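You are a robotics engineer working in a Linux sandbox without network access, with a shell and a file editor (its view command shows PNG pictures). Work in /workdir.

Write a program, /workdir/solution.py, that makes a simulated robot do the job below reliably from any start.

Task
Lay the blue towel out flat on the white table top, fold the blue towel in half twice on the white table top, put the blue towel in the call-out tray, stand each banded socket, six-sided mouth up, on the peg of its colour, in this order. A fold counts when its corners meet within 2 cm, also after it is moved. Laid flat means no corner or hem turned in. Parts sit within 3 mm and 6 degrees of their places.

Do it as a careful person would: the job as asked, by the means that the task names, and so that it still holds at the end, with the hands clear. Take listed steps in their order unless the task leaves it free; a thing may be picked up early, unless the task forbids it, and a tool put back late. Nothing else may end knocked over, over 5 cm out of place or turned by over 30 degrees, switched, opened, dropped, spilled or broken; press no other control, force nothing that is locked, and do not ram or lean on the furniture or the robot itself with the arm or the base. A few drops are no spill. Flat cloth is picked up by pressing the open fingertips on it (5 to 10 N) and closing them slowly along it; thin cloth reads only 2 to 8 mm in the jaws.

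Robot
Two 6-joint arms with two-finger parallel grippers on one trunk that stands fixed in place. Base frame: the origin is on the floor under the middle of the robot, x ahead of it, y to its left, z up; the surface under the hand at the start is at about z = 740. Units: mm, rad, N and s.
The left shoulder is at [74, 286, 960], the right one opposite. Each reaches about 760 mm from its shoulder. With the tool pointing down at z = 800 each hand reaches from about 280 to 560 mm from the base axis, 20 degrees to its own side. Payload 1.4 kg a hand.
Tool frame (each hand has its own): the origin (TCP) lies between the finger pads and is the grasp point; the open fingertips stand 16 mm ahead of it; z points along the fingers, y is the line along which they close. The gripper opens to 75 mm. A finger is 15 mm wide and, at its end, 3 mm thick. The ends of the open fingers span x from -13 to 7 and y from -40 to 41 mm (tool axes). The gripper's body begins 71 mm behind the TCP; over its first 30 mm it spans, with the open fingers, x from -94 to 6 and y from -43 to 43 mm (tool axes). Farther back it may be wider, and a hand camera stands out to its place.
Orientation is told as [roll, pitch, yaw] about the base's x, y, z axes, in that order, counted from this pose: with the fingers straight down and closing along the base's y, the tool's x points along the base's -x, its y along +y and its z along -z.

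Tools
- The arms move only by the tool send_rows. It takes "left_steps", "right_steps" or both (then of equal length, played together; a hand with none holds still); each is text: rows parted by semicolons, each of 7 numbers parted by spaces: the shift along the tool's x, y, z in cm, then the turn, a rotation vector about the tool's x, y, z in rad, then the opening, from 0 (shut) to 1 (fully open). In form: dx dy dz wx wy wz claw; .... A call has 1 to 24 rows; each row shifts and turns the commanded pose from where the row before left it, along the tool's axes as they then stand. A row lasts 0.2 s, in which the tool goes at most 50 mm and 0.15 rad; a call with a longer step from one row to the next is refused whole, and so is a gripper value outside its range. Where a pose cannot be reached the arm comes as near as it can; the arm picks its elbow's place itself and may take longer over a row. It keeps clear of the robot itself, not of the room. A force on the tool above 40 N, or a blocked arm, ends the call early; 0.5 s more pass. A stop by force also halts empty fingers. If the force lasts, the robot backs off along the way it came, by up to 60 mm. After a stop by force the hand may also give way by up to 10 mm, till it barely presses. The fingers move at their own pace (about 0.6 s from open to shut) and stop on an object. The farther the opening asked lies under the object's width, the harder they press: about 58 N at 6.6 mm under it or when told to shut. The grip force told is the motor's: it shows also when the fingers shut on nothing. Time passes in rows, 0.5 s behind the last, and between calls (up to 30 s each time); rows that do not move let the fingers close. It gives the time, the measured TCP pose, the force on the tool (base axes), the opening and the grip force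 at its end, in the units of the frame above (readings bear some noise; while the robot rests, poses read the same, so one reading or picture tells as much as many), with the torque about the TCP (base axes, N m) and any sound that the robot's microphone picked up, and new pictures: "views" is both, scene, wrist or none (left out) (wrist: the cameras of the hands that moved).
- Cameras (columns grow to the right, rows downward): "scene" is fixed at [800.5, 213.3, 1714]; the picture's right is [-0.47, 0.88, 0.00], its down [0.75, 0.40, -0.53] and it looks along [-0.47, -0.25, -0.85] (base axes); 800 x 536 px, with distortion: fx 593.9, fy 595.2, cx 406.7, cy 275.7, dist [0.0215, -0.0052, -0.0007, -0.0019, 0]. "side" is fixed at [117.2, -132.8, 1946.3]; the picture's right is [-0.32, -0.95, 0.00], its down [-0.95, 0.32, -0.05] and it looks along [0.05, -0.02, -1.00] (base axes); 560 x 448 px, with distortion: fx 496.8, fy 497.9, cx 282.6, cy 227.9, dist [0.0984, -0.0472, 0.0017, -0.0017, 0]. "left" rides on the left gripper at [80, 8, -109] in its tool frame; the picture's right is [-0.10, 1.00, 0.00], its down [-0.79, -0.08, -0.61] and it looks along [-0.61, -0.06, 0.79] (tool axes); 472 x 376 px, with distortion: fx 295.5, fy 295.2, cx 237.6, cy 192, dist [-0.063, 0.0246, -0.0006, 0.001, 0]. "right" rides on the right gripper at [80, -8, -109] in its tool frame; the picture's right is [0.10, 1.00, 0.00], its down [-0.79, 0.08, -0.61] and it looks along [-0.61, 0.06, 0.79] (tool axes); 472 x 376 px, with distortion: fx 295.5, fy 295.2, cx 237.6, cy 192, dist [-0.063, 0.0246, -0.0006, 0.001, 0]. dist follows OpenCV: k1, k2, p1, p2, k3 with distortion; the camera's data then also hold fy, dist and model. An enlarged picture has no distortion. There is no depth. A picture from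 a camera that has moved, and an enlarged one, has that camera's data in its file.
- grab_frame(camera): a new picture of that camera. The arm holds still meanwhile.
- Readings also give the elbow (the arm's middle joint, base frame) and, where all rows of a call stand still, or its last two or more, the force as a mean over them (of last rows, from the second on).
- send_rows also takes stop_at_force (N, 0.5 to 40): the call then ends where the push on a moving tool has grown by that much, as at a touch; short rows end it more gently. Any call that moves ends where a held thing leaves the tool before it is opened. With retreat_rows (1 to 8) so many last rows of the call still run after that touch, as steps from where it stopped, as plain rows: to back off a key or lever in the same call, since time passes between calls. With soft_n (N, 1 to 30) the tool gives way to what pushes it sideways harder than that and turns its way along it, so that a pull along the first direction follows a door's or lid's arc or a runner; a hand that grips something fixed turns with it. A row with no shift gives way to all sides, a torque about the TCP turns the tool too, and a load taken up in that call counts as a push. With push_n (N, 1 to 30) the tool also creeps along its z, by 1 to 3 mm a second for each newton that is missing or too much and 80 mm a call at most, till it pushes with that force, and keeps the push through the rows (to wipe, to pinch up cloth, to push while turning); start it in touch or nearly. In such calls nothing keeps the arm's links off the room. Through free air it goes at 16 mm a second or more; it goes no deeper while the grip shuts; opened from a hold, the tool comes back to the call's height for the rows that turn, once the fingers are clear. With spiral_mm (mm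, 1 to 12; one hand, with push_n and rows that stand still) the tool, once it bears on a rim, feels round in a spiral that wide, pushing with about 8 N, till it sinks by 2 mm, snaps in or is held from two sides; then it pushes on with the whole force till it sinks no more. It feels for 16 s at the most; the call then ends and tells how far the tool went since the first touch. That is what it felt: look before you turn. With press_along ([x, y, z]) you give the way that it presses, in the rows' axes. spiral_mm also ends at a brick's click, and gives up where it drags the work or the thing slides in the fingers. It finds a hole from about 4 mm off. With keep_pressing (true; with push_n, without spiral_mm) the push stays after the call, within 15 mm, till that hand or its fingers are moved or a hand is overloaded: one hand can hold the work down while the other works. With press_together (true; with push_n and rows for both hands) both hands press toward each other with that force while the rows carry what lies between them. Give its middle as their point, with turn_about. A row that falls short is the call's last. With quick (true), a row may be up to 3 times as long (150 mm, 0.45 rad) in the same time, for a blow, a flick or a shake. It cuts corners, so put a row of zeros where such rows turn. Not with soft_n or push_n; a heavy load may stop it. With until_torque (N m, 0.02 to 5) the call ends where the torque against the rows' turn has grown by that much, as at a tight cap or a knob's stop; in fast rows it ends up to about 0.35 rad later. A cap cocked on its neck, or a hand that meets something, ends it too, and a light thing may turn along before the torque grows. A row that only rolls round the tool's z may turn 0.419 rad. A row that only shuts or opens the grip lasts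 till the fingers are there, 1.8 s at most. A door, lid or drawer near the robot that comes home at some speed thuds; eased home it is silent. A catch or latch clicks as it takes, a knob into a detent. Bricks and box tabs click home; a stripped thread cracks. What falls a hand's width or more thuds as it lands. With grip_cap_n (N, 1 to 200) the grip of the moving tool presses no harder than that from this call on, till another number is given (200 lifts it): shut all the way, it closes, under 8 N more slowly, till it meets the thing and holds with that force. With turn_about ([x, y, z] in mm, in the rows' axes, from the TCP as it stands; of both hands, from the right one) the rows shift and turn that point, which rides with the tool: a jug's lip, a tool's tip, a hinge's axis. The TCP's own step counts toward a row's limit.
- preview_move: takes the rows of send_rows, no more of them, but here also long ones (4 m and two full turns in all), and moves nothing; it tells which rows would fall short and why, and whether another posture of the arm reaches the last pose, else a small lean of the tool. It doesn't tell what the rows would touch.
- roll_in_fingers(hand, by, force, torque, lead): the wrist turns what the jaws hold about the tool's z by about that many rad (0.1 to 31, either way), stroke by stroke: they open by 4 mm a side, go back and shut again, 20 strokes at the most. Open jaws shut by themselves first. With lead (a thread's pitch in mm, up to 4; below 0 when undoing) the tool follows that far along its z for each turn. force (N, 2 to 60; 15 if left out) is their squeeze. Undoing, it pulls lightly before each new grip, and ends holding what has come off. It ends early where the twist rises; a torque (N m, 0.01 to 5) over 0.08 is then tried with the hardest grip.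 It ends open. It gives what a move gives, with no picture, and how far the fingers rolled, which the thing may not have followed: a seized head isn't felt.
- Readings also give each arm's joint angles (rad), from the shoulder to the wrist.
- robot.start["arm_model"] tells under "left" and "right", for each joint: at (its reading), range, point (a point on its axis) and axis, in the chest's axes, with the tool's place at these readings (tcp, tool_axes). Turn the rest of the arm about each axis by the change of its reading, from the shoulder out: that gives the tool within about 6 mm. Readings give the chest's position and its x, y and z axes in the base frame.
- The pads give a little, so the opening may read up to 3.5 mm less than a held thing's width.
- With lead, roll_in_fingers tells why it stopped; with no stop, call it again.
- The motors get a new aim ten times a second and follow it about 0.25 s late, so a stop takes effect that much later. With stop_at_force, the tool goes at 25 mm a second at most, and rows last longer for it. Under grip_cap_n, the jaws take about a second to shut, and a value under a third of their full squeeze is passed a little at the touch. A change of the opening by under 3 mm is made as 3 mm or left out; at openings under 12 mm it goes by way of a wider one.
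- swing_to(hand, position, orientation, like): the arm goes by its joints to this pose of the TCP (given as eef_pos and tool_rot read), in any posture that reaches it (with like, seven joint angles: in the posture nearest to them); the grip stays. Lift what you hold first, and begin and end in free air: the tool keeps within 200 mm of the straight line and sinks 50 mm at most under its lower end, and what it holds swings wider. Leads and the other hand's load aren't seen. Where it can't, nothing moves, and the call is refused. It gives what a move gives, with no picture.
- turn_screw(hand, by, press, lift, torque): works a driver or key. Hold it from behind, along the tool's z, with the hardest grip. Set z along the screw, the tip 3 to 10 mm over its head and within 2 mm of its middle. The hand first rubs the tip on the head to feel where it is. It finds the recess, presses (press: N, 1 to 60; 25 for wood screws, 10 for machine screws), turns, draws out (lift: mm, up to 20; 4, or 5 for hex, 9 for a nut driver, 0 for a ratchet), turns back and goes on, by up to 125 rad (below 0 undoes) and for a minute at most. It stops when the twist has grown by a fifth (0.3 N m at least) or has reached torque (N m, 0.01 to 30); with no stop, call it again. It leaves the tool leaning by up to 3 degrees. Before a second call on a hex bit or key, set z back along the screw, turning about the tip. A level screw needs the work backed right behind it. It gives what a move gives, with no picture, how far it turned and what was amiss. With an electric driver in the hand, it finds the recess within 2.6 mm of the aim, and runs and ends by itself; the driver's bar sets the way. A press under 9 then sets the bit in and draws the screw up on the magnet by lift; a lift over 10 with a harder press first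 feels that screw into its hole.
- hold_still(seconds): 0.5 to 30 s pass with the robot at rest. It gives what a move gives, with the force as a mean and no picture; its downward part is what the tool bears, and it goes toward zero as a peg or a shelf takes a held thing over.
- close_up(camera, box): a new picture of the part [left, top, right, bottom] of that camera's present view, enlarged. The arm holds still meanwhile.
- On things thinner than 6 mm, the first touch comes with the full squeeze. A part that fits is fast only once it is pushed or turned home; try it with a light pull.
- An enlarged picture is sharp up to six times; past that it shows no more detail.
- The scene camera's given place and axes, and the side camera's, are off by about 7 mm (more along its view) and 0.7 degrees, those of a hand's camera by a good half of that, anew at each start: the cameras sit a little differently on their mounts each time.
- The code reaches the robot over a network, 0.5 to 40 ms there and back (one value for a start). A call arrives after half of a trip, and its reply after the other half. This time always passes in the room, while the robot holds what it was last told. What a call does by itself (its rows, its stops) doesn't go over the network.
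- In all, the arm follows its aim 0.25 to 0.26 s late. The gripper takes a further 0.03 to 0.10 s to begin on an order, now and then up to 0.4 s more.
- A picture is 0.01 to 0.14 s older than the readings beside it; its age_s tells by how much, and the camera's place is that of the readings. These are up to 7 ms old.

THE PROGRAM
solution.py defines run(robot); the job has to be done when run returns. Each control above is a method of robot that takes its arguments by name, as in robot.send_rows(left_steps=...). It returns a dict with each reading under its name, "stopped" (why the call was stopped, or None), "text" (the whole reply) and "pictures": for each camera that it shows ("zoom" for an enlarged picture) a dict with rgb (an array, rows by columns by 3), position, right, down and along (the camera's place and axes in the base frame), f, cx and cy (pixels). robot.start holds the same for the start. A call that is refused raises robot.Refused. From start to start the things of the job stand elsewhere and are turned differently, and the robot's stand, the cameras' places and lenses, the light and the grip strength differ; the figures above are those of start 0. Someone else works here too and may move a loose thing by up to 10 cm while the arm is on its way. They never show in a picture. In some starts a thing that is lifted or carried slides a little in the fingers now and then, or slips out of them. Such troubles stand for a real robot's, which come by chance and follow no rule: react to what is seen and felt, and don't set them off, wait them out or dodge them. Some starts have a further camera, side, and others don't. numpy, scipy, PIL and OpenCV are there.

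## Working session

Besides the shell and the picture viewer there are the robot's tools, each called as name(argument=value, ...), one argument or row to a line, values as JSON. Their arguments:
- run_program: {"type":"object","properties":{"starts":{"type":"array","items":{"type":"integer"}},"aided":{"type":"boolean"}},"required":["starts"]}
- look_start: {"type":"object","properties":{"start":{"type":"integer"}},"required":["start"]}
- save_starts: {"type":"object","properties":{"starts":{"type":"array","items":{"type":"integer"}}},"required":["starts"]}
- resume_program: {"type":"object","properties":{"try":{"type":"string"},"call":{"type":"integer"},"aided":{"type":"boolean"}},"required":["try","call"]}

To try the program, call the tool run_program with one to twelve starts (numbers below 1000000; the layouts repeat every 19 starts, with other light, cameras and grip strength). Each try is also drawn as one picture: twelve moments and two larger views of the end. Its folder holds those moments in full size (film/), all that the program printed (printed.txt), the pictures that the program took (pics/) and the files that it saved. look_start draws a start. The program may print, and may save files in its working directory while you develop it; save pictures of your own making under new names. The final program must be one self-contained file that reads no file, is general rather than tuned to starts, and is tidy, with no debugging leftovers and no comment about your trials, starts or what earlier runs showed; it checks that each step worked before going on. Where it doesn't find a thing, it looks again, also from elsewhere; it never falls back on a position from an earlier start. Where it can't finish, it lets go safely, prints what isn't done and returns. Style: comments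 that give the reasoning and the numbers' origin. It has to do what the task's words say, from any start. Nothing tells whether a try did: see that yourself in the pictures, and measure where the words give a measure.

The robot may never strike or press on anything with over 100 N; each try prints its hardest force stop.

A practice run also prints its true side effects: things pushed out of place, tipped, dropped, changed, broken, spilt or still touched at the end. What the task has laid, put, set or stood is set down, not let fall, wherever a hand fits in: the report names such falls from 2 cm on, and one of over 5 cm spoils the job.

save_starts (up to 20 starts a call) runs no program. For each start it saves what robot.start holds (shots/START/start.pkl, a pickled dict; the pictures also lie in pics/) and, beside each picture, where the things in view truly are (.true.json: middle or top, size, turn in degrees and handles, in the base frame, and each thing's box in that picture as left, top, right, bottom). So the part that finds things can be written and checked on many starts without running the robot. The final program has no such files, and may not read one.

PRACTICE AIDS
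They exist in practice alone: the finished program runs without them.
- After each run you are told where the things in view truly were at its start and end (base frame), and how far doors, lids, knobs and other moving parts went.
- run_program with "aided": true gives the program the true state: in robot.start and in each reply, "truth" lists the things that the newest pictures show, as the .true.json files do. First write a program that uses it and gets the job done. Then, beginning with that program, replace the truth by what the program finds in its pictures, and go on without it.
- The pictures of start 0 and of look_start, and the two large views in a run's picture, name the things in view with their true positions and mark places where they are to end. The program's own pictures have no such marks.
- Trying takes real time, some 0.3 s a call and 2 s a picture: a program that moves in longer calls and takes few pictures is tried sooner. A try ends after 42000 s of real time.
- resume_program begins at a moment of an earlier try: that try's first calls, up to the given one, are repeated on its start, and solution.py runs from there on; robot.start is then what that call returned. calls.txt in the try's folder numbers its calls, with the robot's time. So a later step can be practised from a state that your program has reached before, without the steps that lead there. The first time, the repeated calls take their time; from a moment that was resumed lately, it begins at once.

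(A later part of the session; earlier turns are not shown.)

```bash
cd /workdir && cat dev/debug.py dev/off.py dev/t21.py dev/t25.py dev/t23.py build.sh dev/lg.sh
```

```text
# ---- dev only ----
import time, pickle
np.set_printoptions(suppress=True, linewidth=200)
def fmt(a, n=0):
    a = np.round(np.asarray(a, float), n)
    return str((a.astype(int) if n == 0 else a).tolist()).replace(' ', '')
import builtins
_log = open('log.txt', 'w') if __name__ != 'offline' else None
def print(*a, loud=False, **k):
    builtins.print(*a, file=_log, flush=True, **k)
    if loud: builtins.print(*a, **k)
class Dbg:
    cal = None
    truth = {}; n = 0; verbose = True; views = []; t0 = time.time(); rig = None
_call = Rig.call
def _dcall(self, control, **a):
    t = time.time(); r = _call(self, control, **a); Dbg.n += 1; Dbg.rig = self
    for th in r.get('truth') or []:
        Dbg.truth[th['name'] + ('_bay' if th['name'] == 'call-out tray' and 'top' in th else '')] = th
    if control == 'send_rows' and (Dbg.verbose or r['stopped']):
        hs = [h for h in HANDS if h + '_steps' in a]
        print('  #%d t%.0f' % (Dbg.n, r['clock']), 'r%d' % (a[hs[0] + '_steps'].count(';') + 1), ' | '.join('%s %s F%s o%.1f g%.0f' % (h[0], fmt(self.tip(h)), fmt(r[h + '_force']), r[h + '_opening'], r[h + '_gripper_force']) for h in hs), (r['stopped'] or '')[:110])
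    return r
Rig.call = _dcall
def _keep(f):
    def g(self, name, *a):
        v = f(self, name, *a)
        Dbg.views.append(dict(n=Dbg.n, name=name, p=v.p, R=v.R, pic={k: x for k, x in v.picture.items() if k != 'rgb'}, poses={h: self.pose(h) for h in HANDS}, truth=dict(Dbg.truth), corners=true_corners(False) if Dbg.cal and Dbg.cal.rail and 'call-out tray_bay' in Dbg.truth else None, opening={h: self.opening(h) for h in HANDS}))
        v.n = Dbg.n; cv2.imwrite('v%03d_%s.png' % (Dbg.n, name), v.rgb[..., ::-1])
        pickle.dump(Dbg.views, open('views.pkl', 'wb'))
        return v
    return g
Rig.look = _keep(Rig.look); Rig.look_at = _keep(Rig.look_at)
def true_corners(show=True):
    t = Dbg.truth.get('blue towel')
    if t is None: return None
    c = mine(t['own_corners'])
    if show: print('     towel', fmt(c), t['lies_open'], 'top', t['top_z'], 'apart', fmt(sorted(np.linalg.norm(c[i] - c[j]) for i in range(4) for j in range(i)), 0)[1:-1].split(',')[1::4])
    return c
def mine(p):
    T = Dbg.truth['call-out tray_bay']; Q = rot([0, 0, np.radians(T['yaw'] + 90)])
    return Dbg.cal.rail.place((np.asarray(p, float) - T['top']) @ Q + BAY_CENTRE)
_ci = Calibration.__init__
def _dci(self, rig):
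    _ci(self, rig); Dbg.cal = self
    for th in rig.robot.start.get('truth') or []:
        Dbg.truth[th['name'] + ('_bay' if th['name'] == 'call-out tray' and 'top' in th else '')] = th
Calibration.__init__ = _dci
def save_state(rig, cal, **more):
    pickle.dump(dict(arms={h: (a.error, a.mount) for h, a in rig.arms.items()}, fixed={n: (v.picture, v.p, v.R) for n, v in rig.fixed.items()},
        lenses={n: v.picture for n, v in rig.lenses.items()}, rail=(*cal.rail.origin[:2], cal.rail.yaw), truth=Dbg.truth, **more), open('state.pkl', 'wb'))
def load_state(robot, path, n=0):
    s = pickle.load(open(path, 'rb'))
    rig = Rig.__new__(Rig); rig.robot = robot; rig.reply = robot.start; rig.arms = {}
    for h in HANDS:
        a = Arm.__new__(Arm); a.hand = h; a.error, a.mount = s['arms'][h]; rig.arms[h] = a
    rig.fixed = {n: View(*v) for n, v in s['fixed'].items()}; rig.lenses = {n: View(p) for n, p in s['lenses'].items()}
    if robot.start is not None and 'left_opening' in robot.start:
        rig.jaws = {h: 0.0 if robot.start[h + '_gripper_force'] > 3 else robot.start[h + '_opening'] for h in HANDS}
    Dbg.truth.update(s.get('truth', {})); cal = Calibration(rig); cal.rail = Rail(*s['rail']); Dbg.n = n; Dbg.rig = rig
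    pickle.dump(s, open('state.pkl', 'wb'))
    return rig, cal, s
def restore(robot):
    """Claims the first queued experiment whose moment matches the clock."""
    import glob, os
    for f in sorted(glob.glob('/workdir/tmp/queue/*.pkl')):
        q = pickle.load(open(f, 'rb'))
        t = float(open('/workdir/runs/%s/calls.txt' % q['run']).read().split('\n')[q['call'] - 1].split()[1])
        if abs(t - robot.start['clock']) < 0.11:
            try: os.rename(f, f + '.done')
            except OSError: continue
            break
    else: raise SystemExit('nothing queued')
    rig, cal, s = load_state(robot, '/workdir/runs/%s/state.pkl' % q['run'], q['call'])
    shop = Shop.__new__(Shop); shop.rig, shop.rail = rig, cal.rail; rig.ground = shop.ground
    shop.edge = TableEdge.__new__(TableEdge); vars(shop.edge).update(s['edge'])
    shop.lane = Lane.__new__(Lane); vars(shop.lane).update(s['lane']); shop.sockets = {COLOURS.index(k) if isinstance(k, str) else k: p for k, p in s['sockets'].items()}; shop.bay_filling = 0.0
    print('EXP', q, loud=True); Q.update(q)
    return rig, shop, q
def true_sockets(): return {COLOURS.index(k.split()[0]): mine(t['centre']) for k, t in Dbg.truth.items() if 'socket' in k}
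def check_sockets(s):
    if not Dbg.truth: return
    T = true_sockets()
    print('   err', ' '.join('%s %s t%d' % (COLOURS[k][:3], fmt(s.places[k] - T[k]) if k in s.places else 'MISSING', Dbg.truth[COLOURS[k] + ' banded socket']['tilt']) for k in T if k not in s.places or np.linalg.norm(s.places[k] - T[k]) > 5 or Dbg.truth[COLOURS[k] + ' banded socket']['tilt'] > 5))
def check_held(k, move):
    if Dbg.truth: print('   would end off by', fmt(true_sockets()[k] + move - Dbg.cal.rail.place(PEGS[k]) - 15 * UP, 1))
_sv = Cloth.survey
def _dsv(self, **k):
    o = _sv(self, **k); print('survey at', Dbg.n, len(o)); true_corners(); return o
Cloth.survey = _dsv
Q = {}
def snap(t, what):
    rig = t.rig; c = np.mean([rig.tip(h) for h in HANDS if t.holds(h)] or [t.middle], 0)
    rig.look_at('scene', [at_height(c, z) + (x, y, 0) for x in (-200, 200) for y in (-260, 260) for z in (740, 850)]); print('SNAP', what, Dbg.n, end=''); true_corners()
import sys, pickle, glob, json
sys.path.insert(0, '/workdir/dev')
from core import *
np.set_printoptions(suppress=True, linewidth=200, precision=1)
def fmt(a, n=0):
    a = np.round(np.asarray(a, float), n)
    return str((a.astype(int) if n == 0 else a).tolist()).replace(' ', '')
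def views(run):
    out = {}
    for d in pickle.load(open('/workdir/runs/%s/views.pkl' % run, 'rb')):
        pic = dict(d['pic']); im = cv2.imread('/workdir/runs/%s/v%03d_%s.png' % (run, d['n'], d['name']))
        if im is None: continue
        pic['rgb'] = im[..., ::-1].copy()
        v = View(pic, d['p'], d['R']); v.d = d; v.name = d['name']; v.n = d['n']; out[d['n']] = v
    return out
def start(n): return pickle.load(open('/workdir/shots/%d/start.pkl' % n, 'rb'))
def save(name, rgb): cv2.imwrite('/workdir/tmp/' + name, np.clip(np.nan_to_num(rgb), 0, 255).astype(np.uint8)[..., ::-1])
from off import *
def crop(v, p, half=24, size=380):
    uv = v.pixels(p); s = half * v.focal[0] / np.linalg.norm(p - v.p)
    M = np.array([[size/2/s, 0, size/2 - uv[0]*size/2/s], [0, size/2/s, size/2 - uv[1]*size/2/s]])
    return cv2.warpAffine(v.rgb, M, (size, size), flags=cv2.INTER_CUBIC)
def truth(v, s):
    T = v.d['truth']['call-out tray_bay']; Q = rot([0, 0, np.radians(T['yaw'] + 90)]); rail = Rail(*s['rail'])
    return {k.split()[0]: rail.place((np.array(t['centre']) - T['top']) @ Q + BAY_CENTRE) for k, t in v.d['truth'].items() if 'socket' in k}
if __name__ == '__main__':
    V = views('059_start5'); s = pickle.load(open('/workdir/runs/059_start5/state.pkl', 'rb'))
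    v = V[35]; T = truth(v, s); ims = [crop(v, T[c]) for c in ('black', 'white', 'blue')]
    v = V[182]; T = truth(v, s); ims += [crop(v, T['red'])]
    V = views('059_start11'); s = pickle.load(open('/workdir/runs/059_start11/state.pkl', 'rb'))
    for n in (133, 145, 163, 164):
        v = V[n]; T = truth(v, s); ims.append(crop(v, T['yellow']))
    save('a.png', np.vstack([np.hstack(ims[:4]), np.hstack(ims[4:])]))
"""t25.py RUN:n:k ... : crop round the true socket k in view n, with the best local fit drawn"""
from t23 import *
def pose_of(v, s, k):
    T = truth(v, s); t = v.d['truth'][COLOURS[k] + ' banded socket']; return T[COLOURS[k]], t
def draw(v, k, c, a, S, colour):
    fr = S.frames(c[None], a[None])[0]; im = v.rgb.copy()
    for p in v.pixels(c + socket_outline(k)[:, :3] @ fr): cv2.circle(im, tuple(int(x * 8) for x in p), 10, colour, -1, cv2.LINE_AA, 3)
    return im
if __name__ == '__main__':
    ims = []; C = {}
    for a in sys.argv[1:]:
        run, n, k = a.split(':'); n, k = int(n), int(k)
        if run not in C: C[run] = world(run)
        V, s, shop = C[run]; v = V[n]; c, t = pose_of(v, s, k); S = Sight(v, c)
        fits = S.search(k, Plan(c - 15 * UP, 18, 1.0).points().reshape(-1, 3), [UP], 2) + [S.refine(k, c, UP, np.eye(3) * 3, 0.05)]
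        print(a, v.name, v.size, ['%.2f %s' % (f[0], fmt(f[1] - c)) for f in fits], 'band %.2f' % S.band(k, fits[-1][1][None], S.frames(fits[-1][1][None], fits[-1][2][None]))[0], 'busy %.2f white %.0f' % (S.clutter(c), S.white))
        v.rgb = draw(v, k, *fits[-1][1:], S, (0, 255, 255)); ims.append(crop(v, c, 34, 380))
    ims += [ims[0] * 0] * (-len(ims) % 4)
    save('a.png', np.vstack([np.hstack(ims[i:i + 4]) for i in range(0, len(ims), 4)]))
from t21 import *
import core, time, builtins
core.fmt = fmt; core.check_sockets = lambda s: None
def world(run):
    V = views(run); s = pickle.load(open('/workdir/runs/%s/state.pkl' % run, 'rb'))
    rig = Rig.__new__(Rig); rig.arms = {}
    for h in HANDS:
        a = Arm.__new__(Arm); a.hand = h; a.error, a.mount = s['arms'][h]; rig.arms[h] = a
    shop = Shop.__new__(Shop); shop.rig, shop.rail = rig, Rail(*s['rail']); rig.ground = shop.ground; shop.bay_filling = 0
    shop.edge = TableEdge.__new__(TableEdge); vars(shop.edge).update(s['edge']); shop.sockets = {}
    rig.park = lambda *a: None; shop.follow_tray = lambda: None
    return V, s, shop
if __name__ == '__main__':
  for run in ('059_start0', '059_start3', '059_start5', '059_start11'):
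    V, s, shop = world(run); S = Sockets(shop)
    first = [v for v in V.values() if v.name in ('scene', 'side') and 25 < v.n < 42]
    for v in first: v.p = v.p + 4 * UP
    S.looks = lambda: iter([[Sight(v, v.on_level(v.size / 2, 750.)) for v in first]])
    t = time.time(); S.survey(); T = truth(first[-1], s); print(run, '%.1f s' % (time.time() - t), [fmt(S.places[k] - T[COLOURS[k]]) for k in sorted(S.places)])
    t = time.time()
    for k in range(8, -1, -1):
        p = S.plan(k, None); print('  ', COLOURS[k][:3], p and (p[0][0][0] + fmt(p[0][1:], 1) + fmt(p[1][1], 1) + ('' if dist(p[1][0], S.peg(k)) < 1 else ' RELAY')), end=''); S.places[k] = S.peg(k)
    print('  %.1f s' % (time.time() - t), len(S.free_spots(0, [0, 0])))
#!/bin/bash
# build.sh            -> final program;  build.sh dev/x.py -> with debug hooks and that run()
cd /workdir
if [ -z "$1" ]; then cat src/[0-9]*.py > solution.py; else cat src/[0-9]*.py dev/debug.py "$@" > solution.py; fi
python3 -c "import ast;ast.parse(open('solution.py').read())"
cat src/[0-9]*.py > dev/core.py
#!/bin/bash
grep -vE '^  #' /workdir/runs/$1/log.txt | cut -c1-${2:-110}; grep -E '^  #.*(stopped|ended)' /workdir/runs/$1/log.txt | cut -c1-190
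```

```bash
cd /workdir && cat src/60_towel.py src/62_lay.py
```

```text
# ----------------------------------------------------------------------------------------------
# Taking hold of the towel and letting it go
# ----------------------------------------------------------------------------------------------

PINCH_OPENING = 48.0  # the towel is stiff: between fingers much closer than 40 mm it does not buckle up
PINCH_FORCE = 7.0     # the task asks for 5 to 10 N
WIPE_FORCE = 2.5      # enough to draw the whole towel along
INSET = 9.0           # of the fingertips from the outline
HELD = INSET + 1.5 + PINCH_OPENING  # from the hem to where the cloth leaves the inner finger
SET_DOWN = 8.0        # height of the fingers' ends over the cloth's bed when they let go
SLOW = 60.0           # mm/s near things: the arm stops 0.25 s late, and at this pace stays well under 100 N
ARM_GAP = 60.0
LONGEST_HANG = 500.0  # held this high near a corner, the towel clears the tray and the sockets


class Cloth:
    def __init__(self, shop):
        self.shop, self.rig, self.lane = shop, shop.rig, shop.lane
        self.middle = shop.lane.place(TOWEL_SHORT / 2, 100)

    def survey(self, park=True):
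        """The towel's outlines in the fixed cameras, the one seen most from above first."""
        rig, shop = self.rig, self.shop
        if park:
            rig.park()
        for half in (340, 520):
            square = [self.middle + (x, y, 0) for x in (-half, half) for y in (-half, half)]
            views = [rig.look_at(name, square) for name in rig.fixed]
            outlines = [o for o in (Outline(view, self.middle, half + 100, shop.rail.covers) for view in views) if o.found]
            whole = [o for o in outlines if self.in_full_view(o)]
            if whole or not park:
                break
        outlines = sorted(whole or outlines, key=lambda o: -unit(o.view.p - o.middle)[2])
        if not outlines:
            raise GiveUp('the towel was not found')
        self.middle = outlines[0].middle
        return outlines

    def in_full_view(self, outline):
        arms = np.vstack([self.rig.body(hand, *self.rig.pose(hand)) for hand in HANDS])
        view, rim = outline.view, outline.rim[::10]
        sights = (rim - view.p) / np.linalg.norm(rim - view.p, axis=1, keepdims=True)
        return view.shows(rim, 3).all() and np.linalg.norm(np.cross(sights[:, None], arms - view.p), axis=-1).min() > 40

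    def holds(self, hand):
        return self.rig.jaws[hand] == 0 and self.rig.opening(hand) > 0.7  # empty jaws read 0, cloth 1.3 mm or more

    def plan_pinch(self, outline, hand, corner, yaw):
        """Cost, spot and tool axes of the best pinch at a corner, or None if it is out of reach.

        The ridge should run along `yaw`, where the cloth will be pulled taut; it then leaves no pleat.
        """
        rig, best = self.rig, None
        for turn in (0, 0.25, -0.25, 0.5, -0.5, 0.8, -0.8, 1.2, -1.2, 1.57):
            for flip in (0, np.pi):
                cost = 40 * abs(turn) + 8 * flip
                spot = outline.pinch_spot(corner, aim(yaw + turn), PINCH_OPENING, INSET, self.shop.free_for_fingers)
                if spot is None or (best and cost + dist(spot, corner) >= best[0]):
                    continue
                lean = rig.least_lean(hand, [spot, spot + 40 * UP], yaw + turn + flip)
                if lean is None:
                    continue
                R = aim(yaw + turn + flip, lean)
                cost += dist(spot, corner) + 25 * abs(lean)
                if (best is None or cost < best[0]) and min(rig.arm_gap({hand: (spot + up * UP, R)}) for up in (0, 65, 130)) > ARM_GAP:
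                    best = cost, spot, R
        return best

    def hover(self, hand, spot, R, height):
        """Brings the open hand over a spot. Returns its camera's view, or None if it did not get there."""
        rig = self.rig
        rig.jaws[hand] = FULL_OPENING
        over = rig.within_reach(hand, at_height(spot, TABLE_Z) + height * R[:, 2] / R[2, 2], R)
        rig.move({hand: rig.way_to(hand, *over)}, speed=240, rest=1)
        return rig.look(hand) if rig.reached(hand, over[0]) else None

    def aim_at_corner(self, hand, corner, spot, R, opening, inset):
        """The hand's own camera settles the last millimetres. None if the towel no longer lies as it was seen."""
        view = self.hover(hand, spot, R, 65)
        near = view and Outline(view, spot, 130, self.shop.rail.covers, least_area=1200)
        exact = near.pinch_spot(corner, R, opening, inset, self.shop.free_for_fingers) if near and near.found else None
        if exact is None or dist(exact, spot) > 30:
            return None
        return self.rig.within_reach(hand, at_height(exact, self.shop.bed(exact)), R, margin=0.02)

    def pinch_corners(self, grips):
        """Takes the cloth at corners: {hand: (corner, spot, axes)}."""
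        for opening, inset in ((PINCH_OPENING, INSET), (PINCH_OPENING + 8, INSET + 5)):
            poses = {}
            for hand in [hand for hand in grips if not self.holds(hand)]:
                poses[hand] = self.aim_at_corner(hand, *grips[hand], opening, inset)
                if poses[hand] is None:
                    return False
            if not poses or self.close_on(poses, opening):
                return True
        return False

    def pinch_at(self, outline, poses, height, *how):
        """Takes the flat or folded towel at given spots. `height` lets the hands' cameras see its hems."""
        exact = {}
        for hand, (spot, R) in poses.items():
            view = self.hover(hand, spot, R, height)
            spot = view and outline.as_seen(spot, view, lambda points: self.rig.clear_of_fingers(hand, view, points))
            if spot is None:
                return False
            exact[hand] = at_height(spot, TABLE_Z), R
        return self.close_on(exact, *how)

    def pressing(self, hands, force):
        down = unit(sum(self.rig.axes(hand).T @ -UP for hand in hands))
        return dict(push_n=force, press_along=down.tolist())

    def slide_jaws(self, hands, opening, along, force):
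        """Opens or shuts fingertips that press on the cloth, 6 mm a row. With `along`, the hands
        move that way by half of the change, so that one finger stays where it is."""
        rig = self.rig
        rig.jaws.update({hand: opening for hand in hands})
        for _ in range(5):  # a ridge that buckles between the fingers can pass for a loss and end the call
            now = max(rig.opening(hand) for hand in hands)
            openings = np.linspace(now, opening, int(abs(opening - now) / 6) + 2)
            steps = [(abs(b - a) / 2, b) for a, b in zip(openings, openings[1:])] + [(0, opening)] * 2
            rows = {hand: [np.r_[rig.axes(hand).T @ along * step / 10, 0, 0, 0, gap / FULL_OPENING] for step, gap in steps] for hand in hands}
            if 'left the tool' not in (rig.send(rows, **self.pressing(hands, force))['stopped'] or ''):
                break

    def touch_down(self, poses, opening, force, thick=2.0):
        rig, hands = self.rig, list(poses)
        rig.jaws.update({hand: opening for hand in hands})
        for height, speed in ((45, 150), (thick + 12, SLOW), (thick + 5, SLOW)):  # each step makes good what the last one fell short of
            goals = {hand: [(spot + height * UP, R)] for hand, (spot, R) in poses.items()}
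            if rig.move(goals, speed=speed)['stopped'] or not all(rig.reached(hand, goals[hand][0][0]) for hand in hands):
                return False
        for hand in hands:
            rig.set_jaws(hand, [opening] * 8, **self.pressing([hand], force))
        return True

    def close_on(self, poses, opening=PINCH_OPENING, force=PINCH_FORCE, along=np.zeros(3), thick=2.0):
        if not self.touch_down(poses, opening, force, thick):
            return False
        self.slide_jaws(list(poses), 0, along, force)
        return self.carry({hand: [(at_height(self.rig.tip(hand), spot[2] + 25 + thick), R)] for hand, (spot, R) in poses.items()}, speed=100)

    def carry(self, paths, **options):
        """Moves hands that hold cloth. Tells whether they got there and all still hold it."""
        for _ in range(6):
            stopped = self.rig.move(paths, **options)['stopped']
            if not (stopped and 'left the tool' in stopped and all(map(self.holds, paths))):
                break
            # A ridge that settles in the jaws can pass for a loss and end the call; go on from there.
            passed = min(np.linalg.norm([pose[0] - self.rig.tip(hand) for pose in path], axis=1).argmin() for hand, path in paths.items())
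            paths = {hand: path[passed:] for hand, path in paths.items()}
        return not stopped and all(map(self.holds, paths))

    def let_go(self, hands, along=np.zeros(3)):
        """Opens the fingers. Moving by half the opening meanwhile keeps the trailing finger at rest."""
        rig = self.rig
        rig.jaws.update({hand: PINCH_OPENING for hand in hands})
        rig.shift(hands, along * PINCH_OPENING / 2, speed=SLOW, rest=2)
        rig.shift(hands, UP * 50, speed=120)

    def wipe(self, steps):
        """Both hands press lightly on the near corners and draw them toward the robot and apart.

        A step is (toward, apart, opening). Pressing harder, the fingertips would stick to the table.
        """
        rig, lane = self.rig, self.lane
        rig.jaws.update({hand: steps[-1][2] for hand in HANDS})
        rig.send({hand: [np.r_[rig.axes(hand).T @ (way * apart * lane.side - near * lane.out) / 10, 0, 0, 0, gap / FULL_OPENING]
                         for near, apart, gap in steps] for hand, way in zip(HANDS, (-1, 1))}, **self.pressing(HANDS, WIPE_FORCE))
        rig.shift(HANDS, UP * 60, speed=120)

    def put_down(self):
        """Draws whatever is still held onto the lane in a line, so that nothing falls and no heap forms."""
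        rig, lane = self.rig, self.lane
        hands = [hand for hand in HANDS if self.holds(hand)]
        rig.park([hand for hand in HANDS if hand not in hands])
        paths = {}
        for hand in hands:
            tip, way = rig.tip(hand), []
            if tip[2] > TABLE_Z + 60 or lane.gap(tip) > 30:
                side = np.clip((tip - lane.origin) @ lane.side, 15, TOWEL_LONG)
                first, last = (side, side) if len(hands) == 2 else (60, 400) if hand == 'right' else (120, 15)
                high = max(tip[2] - TABLE_Z, 220) if lane.gap(tip) < 30 else max(tip[2] - TABLE_Z, LONGEST_HANG)
                way = [at_height(tip, TABLE_Z + high), lane.place(240, first, high), lane.place(240, first, min(high, 380))]
                tip = lane.place(60, last)
            paths[hand] = rig.carry_poses(hand, way + [at_height(tip, CLOTH_Z + 2 * SET_DOWN)], yaw_of(rig.axes(hand)))
        if hands:
            self.carry(paths, speed=150)
            self.let_go(hands)
            self.middle = lane.place(TOWEL_SHORT / 2, TOWEL_LONG / 2)

    def hem_poses(self, span, way, left_way=None):
        """Poses that lead the hem between the hands along (out, up) over the lane; the left end may lag."""
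        rig, lane, inset = self.rig, self.lane, 15.0
        line = rig.tip('right') - rig.tip('left')
        turn = wrap(heading(lane.side) - heading(line)) if dist(line, [0, 0]) > 150 else 0.0
        left_way = left_way or way
        sides = np.sqrt(span ** 2 - (np.subtract(way, left_way) ** 2).sum(1))
        return {'left': rig.carry_poses('left', [lane.place(out, inset, up) for out, up in left_way], heading(lane.side)),
                'right': rig.carry_poses('right', [lane.place(out, inset + side, up) for (out, up), side in zip(way, sides)],
                                         yaw_of(rig.axes('right')) + turn)}


# ----------------------------------------------------------------------------------------------
# Laying the towel out flat
# ----------------------------------------------------------------------------------------------

BITE = 18.0      # how far over its tip a hanging corner is taken
TIP_Z = 1030.0   # just over the shoulders, where level fingers reach freely
HANG_Z = 1500.0  # from here the longest hang ends at TIP_Z
GRIP_INSET = 19.0  # from a side hem to the middle of the pinch
DROP = TOWEL_SHORT - HELD  # how far the towel hangs under a pinched long hem


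class Laying(Cloth):
    """Hangs the towel from a long hem and draws it onto the table, till it lies flat.

    What hung lowest comes to lie cleanly. So the towel is first drawn outward, which leaves
    clean corners on the near side, and then by those toward the robot.
    """

    def __init__(self, shop):
        super().__init__(shop)
        self.known_corner = None
        self.random = np.random.default_rng(0)  # varies the choice of corner, so that a failure is not repeated

    def lay_out(self):
        """Returns the flat towel's outline."""
        lane, tries, last = self.lane, 0, None
        while not self.shop.out_of_time():
            outlines = self.survey()
            outline = outlines[0]
            near_good, far_good = self.good_hems(outline)
            if near_good and far_good:
                return outline
            ends = [outline.extreme(-lane.out + way * lane.side) for way in (-1, 1)]
            if last == 'inward' and far_good and outline.area > 0.86 * TOWEL_AREA:
                self.smooth_near_hem(outline, ends)
                last = 'wiped'
                continue
            open_enough = outline.area > 0.55 * TOWEL_AREA and dist(*ends) > 0.72 * TOWEL_LONG
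            grips = [self.plan_pinch(outline, hand, end, heading(ends[1] - ends[0])) for hand, end in zip(HANDS, ends)] \
                if open_enough and tries < 3 else [None]
            if all(grips):
                corners = self.likely_corners(outlines)
                sharp = all(any(dist(c.point, end) < 12 and c.trust > 0.2 for c in corners) for end in ends)
                print('near hem', fmt(ends), '%.0f' % dist(*ends), last, sharp)
                span = self.pinch_corners({hand: (end, *grip[1:]) for hand, end, grip in zip(HANDS, ends, grips)}) \
                    and self.hang(DROP + 70, taut=abs(dist(*ends) - TOWEL_LONG) < 8)
                whole_hem = span and abs(span + 2 * GRIP_INSET - TOWEL_LONG) < 25
                tries += 0.5 if whole_hem else 1
                last = 'inward' if whole_hem and (last == 'outward' or last == 'wiped' and sharp and far_good) else 'outward'
            else:
                tries, last = 0, 'outward'
                span = self.take_any_corner(outlines) and self.take_lowest_corner() and self.take_long_hem()
            print('LAY', last, span)
            if not (span and (self.lay_inward(span) if last == 'inward' else self.lay_outward(span))):
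                last = None
                self.put_down()
        raise GiveUp('the towel would not lie flat')

    def good_hems(self, outline):
        """Whether the near part and the far hem lie flat. A hem turned in makes a side short,
        a corner turned in leaves it blunt."""
        box = outline.rectangle(self.lane.side)
        short_by = np.array([TOWEL_LONG, TOWEL_SHORT] * 2) - dist(box, np.roll(box, -1, 0))
        blunt = dist(box[:, None], outline.rim).min(1)
        print('flat? short by %s area %.3f blunt %s' % (fmt(short_by), outline.area / TOWEL_AREA, fmt(blunt)))
        return (outline.area > 0.975 * TOWEL_AREA and np.abs(short_by).max() < 9 and blunt[:2].max() < 8,
                abs(short_by[2]) < 11 and blunt[2:].max() < 8)

    def smooth_near_hem(self, outline, ends):
        """Wipes out what the pinches have left of their ridges. Near the chest, the fingers tilt to stay clear of it."""
        rig, lane, poses = self.rig, self.lane, {}
        room = min(self.shop.edge.depth(ends).min() - 10, 35)
        for hand, end in zip(HANDS, ends):
            spot = outline.pinch_spot(end, aim(heading(lane.side)), 0, INSET, self.shop.free_for_fingers)
            if spot is None:
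                return
            axes = [trailing(aim(heading(lane.side), lean), lane.out, tilt) for lean in np.arange(0, 0.85, 0.1) for tilt in (0, 0.2, 0.4)]
            R = next((R for R in axes if all(rig.room(hand, spot - step * lane.out, R) > 0.06 for step in (0, room))), None)
            poses[hand] = None if R is None else self.aim_at_corner(hand, end, spot, R, 0, INSET - 2)
            if poses[hand] is None:
                return
        if self.touch_down(poses, 0.0, WIPE_FORCE):
            self.wipe([(max(room, 0) / 8, 2.5, 0)] * 8)

    def likely_corners(self, outlines):
        """The first outline's corners. One that lies on the table is in the same place in all views."""
        corners = outlines[0].corners()
        for other in outlines[1:]:
            seconds = other.corners()
            for corner in corners:
                same = [c.trust for c in seconds if dist(c.point, corner.point) < 12]
                corner.trust = (corner.trust + max(same, default=0.0)) / 2
        return corners

    def take_any_corner(self, outlines):
        """The right hand pinches what looks most like a corner; the nearer it is, the longer the towel hangs.

        What it cannot reach, the left hand takes, so as to put it down in the lane.
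        """
        outline, corners = outlines[0], self.likely_corners(outlines)
        for hand in ('right', 'left'):
            choices = []
            for corner in corners:
                grip = self.plan_pinch(outline, hand, corner.point, heading(corner.point - outline.middle) + np.pi / 2)
                if grip:
                    known = self.known_corner is not None and dist(corner.point, self.known_corner) < 45
                    worth = corner.trust + known + dist(corner.point, outline.middle) / 300 - grip[0] / 200 + self.random.uniform(0, 0.2)
                    choices.append((worth, corner.point, *grip[1:]))
            if choices:
                self.known_corner = None
                return self.pinch_corners({hand: max(choices, key=lambda choice: choice[0])[1:]}) and hand == 'right'
        return False

    def hanging_place(self):
        """A spot over the lane that is far enough from both shoulders for level fingers."""
        spots = np.array([self.lane.place(out, side) for out in range(100, 300, 20) for side in range(0, 400, 20)])
        cost = (np.abs(dist(spots, SHOULDER['left']) - 590) + 2 * np.maximum(320 - dist(spots, SHOULDER['right']), 0)
                + 2 * np.maximum(dist(spots, SHOULDER['right']) - 400, 0) + np.maximum(150 - self.shop.gap(spots), 0))
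        return spots[cost.argmin()]

    def take_lowest_corner(self):
        """Wherever the towel hangs from, its lowest point is a corner. The left hand takes that in the air."""
        rig, place = self.rig, self.hanging_place()
        yaw = heading(place - SHOULDER['right'])
        clear = 200 if self.lane.gap(rig.tip('right')) < 30 else LONGEST_HANG
        if not self.carry({'right': [rig.within_reach('right', at_height(rig.tip('right'), TABLE_Z + clear), rig.axes('right')),
                                     (at_height(place, max(1200, TABLE_Z + clear)), aim(yaw, 1.1)), (at_height(place, HANG_Z), aim(yaw, 1.95))]}, speed=200):
            return False
        yaw = heading(place - SHOULDER['left'])
        lowest = at_height(place, TIP_Z)
        for _ in range(4):
            rig.jaws['left'] = FULL_OPENING
            held, views = rig.tip('right'), []
            for turn, back in ((0, 220), (-0.6, 190), (0.5, 190), (0, 90)):
                R = aim(yaw + turn, 1.5 if back > 100 else 1.6 + max(lowest[2] - 1020, 0) / 550)
                rig.move({'left': rig.way_to('left', lowest - back * R[:, 2], R)}, speed=240, rest=2)
                views.append(rig.look('left'))
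                if turn >= 0:
                    lowest = lowest_point(views, held, lambda view, points: rig.clear_of_fingers('left', view, points))
                if lowest is None or not self.holds('right'):
                    return False
                if lowest[2] > TIP_Z + 90 and held[2] > HANG_Z - 30:  # a short hang is lowered to the left hand
                    self.carry({'right': [(held - min(lowest[2] - TIP_Z, 200) * UP, rig.axes('right'))]}, speed=150)
                    lowest = at_height(place, TIP_Z)
                    break
            else:
                print('lowest', fmt(lowest)); true_corners()
                rig.go('left', lowest + BITE * UP + 26 * R[:, 2], R, speed=100, rest=1)
                rig.set_jaws('left', [50, 25, 0, 0, 0])
                if self.holds('left'):
                    return True
                rig.jaws['left'] = FULL_OPENING
                rig.shift('left', -130 * R[:, 2])
        return False

    def take_long_hem(self):
        """The left hand keeps its corner while the right one moves to the other end of its long hem.

        Held by a diagonal, the towel lies down as two triangles. The long hem must be the upper
        one's, since what lies on a hem stays draped over it when it is lifted; laying the towel
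        outward instead puts the other triangle on top. Returns the hands' span.
        """
        rig, lane = self.rig, self.lane
        span = self.hang(DROP + 100)
        # Under a diagonal the side corners hang 170 to 250 mm deep.
        if not (span and self.carry(self.hem_poses(span, [(lane.depth, 290), (lane.depth, 255), (lane.depth - 150, 170), (60, 30), (40, 20)]), speed=130)):
            return None
        self.middle = lane.place(TOWEL_SHORT / 2, span / 2)
        outline, corner = self.free_hem_end(0.8)
        if corner is None and span > 400:
            if not (self.carry(self.hem_poses(span, [(60, 200), (15, 290)]), speed=170)
                    and self.carry(self.hem_poses(span, [(15, 255), (170, 165), (300, 30), (320, 20)],
                                                  [(15, 255), (110, 190), (150, 110), (150, 100)]), speed=130)):
                return None
            self.let_go(['right'])
            rig.park(['right'])
            outline, corner = self.free_hem_end(0.5)
        else:
            self.let_go(['right'])
        grip = corner is not None and self.plan_pinch(outline, 'right', corner, heading(corner - rig.tip('left')))
        if grip and self.pinch_corners({'right': (corner, *grip[1:])}):
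            return self.hang(DROP + 130)
        # The kept corner is a true one. Hung from that next time, the towel comes down by a diagonal.
        if self.carry({'left': rig.carry_poses('left', [lane.place(70, 0, 2 * SET_DOWN)], heading(lane.side))}, speed=100):
            self.known_corner = rig.tip('left')
            self.let_go(['left'])
        return None

    def free_hem_end(self, evidence):
        """An outline and the corner in it from which a long hem runs uncovered to the left hand, or None."""
        held, other = self.rig.tip('left'), self.rig.tip('right')
        outlines = self.survey(park=False)
        choices = [(outline.hem_evidence(corner.point, held), corner.trust, outline, corner.point)
                   for outline in outlines for corner in outline.corners()
                   if 0.75 < np.linalg.norm(corner.point - held) / TOWEL_LONG < 1.03 and dist(corner.point, other) > 150]
        print('hem ends', ' '.join('%s %.2f %.2f' % (fmt(c[3]), c[0], c[1]) for c in choices))
        choices = [choice for choice in choices if choice[0] > evidence]
        return max(choices, key=lambda choice: choice[0] + choice[1] / 2)[2:] if choices else (None, None)

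    def hang(self, up, taut=False):
        """Lifts the towel between the hands and pulls it taut. Returns their span, or None if it slipped."""
        rig = self.rig
        span = np.linalg.norm(rig.tip('right') - rig.tip('left')) - (0 if taut else 10)
        ends = self.hem_poses(span, [(150, up)])
        rise = max(TABLE_Z + 190 - min(rig.tip(hand)[2] for hand in HANDS), 0)
        if not self.carry({hand: [rig.within_reach(hand, rig.tip(hand) + rise * UP, rig.axes(hand))] + ends[hand] for hand in HANDS}, speed=170):
            return None
        if not all(rig.reached(hand, ends[hand][0][0]) for hand in HANDS) and not self.carry(ends):
            return None
        span = span if taut else self.stretch()
        print('span', span); rig.look('scene'); true_corners()
        return span

    def stretch(self):
        """The right hand creeps away till the cloth is taut. The push is told beyond the joints'
        friction, which would set off a stop by force at once."""
        rig, span = self.rig, 0.0
        while all(map(self.holds, HANDS)):
            line = rig.tip('right') - rig.tip('left')
            if np.linalg.norm(line) < span + 12 or np.linalg.norm(line) > TOWEL_DIAGONAL:
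                return np.linalg.norm(line) - 12  # this much the pull has stretched it
            span = np.linalg.norm(line)
            rig.set_jaws('right', [0] * 12, push_n=4.0, press_along=(rig.axes('right').T @ unit(line)).tolist())
        return None

    def lay_outward(self, span):
        """The lower hem meets the table on a gentle slope, which turns it backward wherever it hangs
        between 170 and 260 mm deep. How the held hem lands does not matter."""
        last = min(self.lane.depth - 40, 290)
        if not self.carry(self.hem_poses(span, [(10, 310), (10, 265), (145, 170), (last, 75), (last - 70, 20)]), speed=130):
            return False
        self.let_go(HANDS)
        self.middle = self.lane.place(TOWEL_SHORT / 2, span / 2)
        return True

    def lay_inward(self, span):
        """Draws the towel toward the robot. The hem hangs over the pinch's ridge like a flap; sinking
        a little backward at the end turns it forward, under the leading fingertips."""
        first = self.lane.depth
        last = max(first - 290, 70)
        touch = first - last - 190  # the rest of the way lays the hanging length down
        way = [(first, DROP + 40), (first, DROP + 18), (first - touch, DROP - 30), (last + 40, 62), (last, 50)]
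        if not (self.carry(self.hem_poses(span, way), speed=130)
                and self.carry(self.hem_poses(span, [(last + 15, SET_DOWN)]), speed=SLOW)):
            return False
        # The fingertips press on the cloth and open, the trailing ones at rest; then they wipe the ridge flat.
        opening = PINCH_OPENING + 8
        self.rig.set_jaws(HANDS, [0] * 8, **self.pressing(HANDS, WIPE_FORCE + 0.5))
        self.wipe([(opening / 16, 0, opening * k / 8) for k in range(1, 9)] + [(5, 1.5, opening)] * 8)
        self.middle = self.lane.place(TOWEL_SHORT / 2, span / 2)
        return True
```

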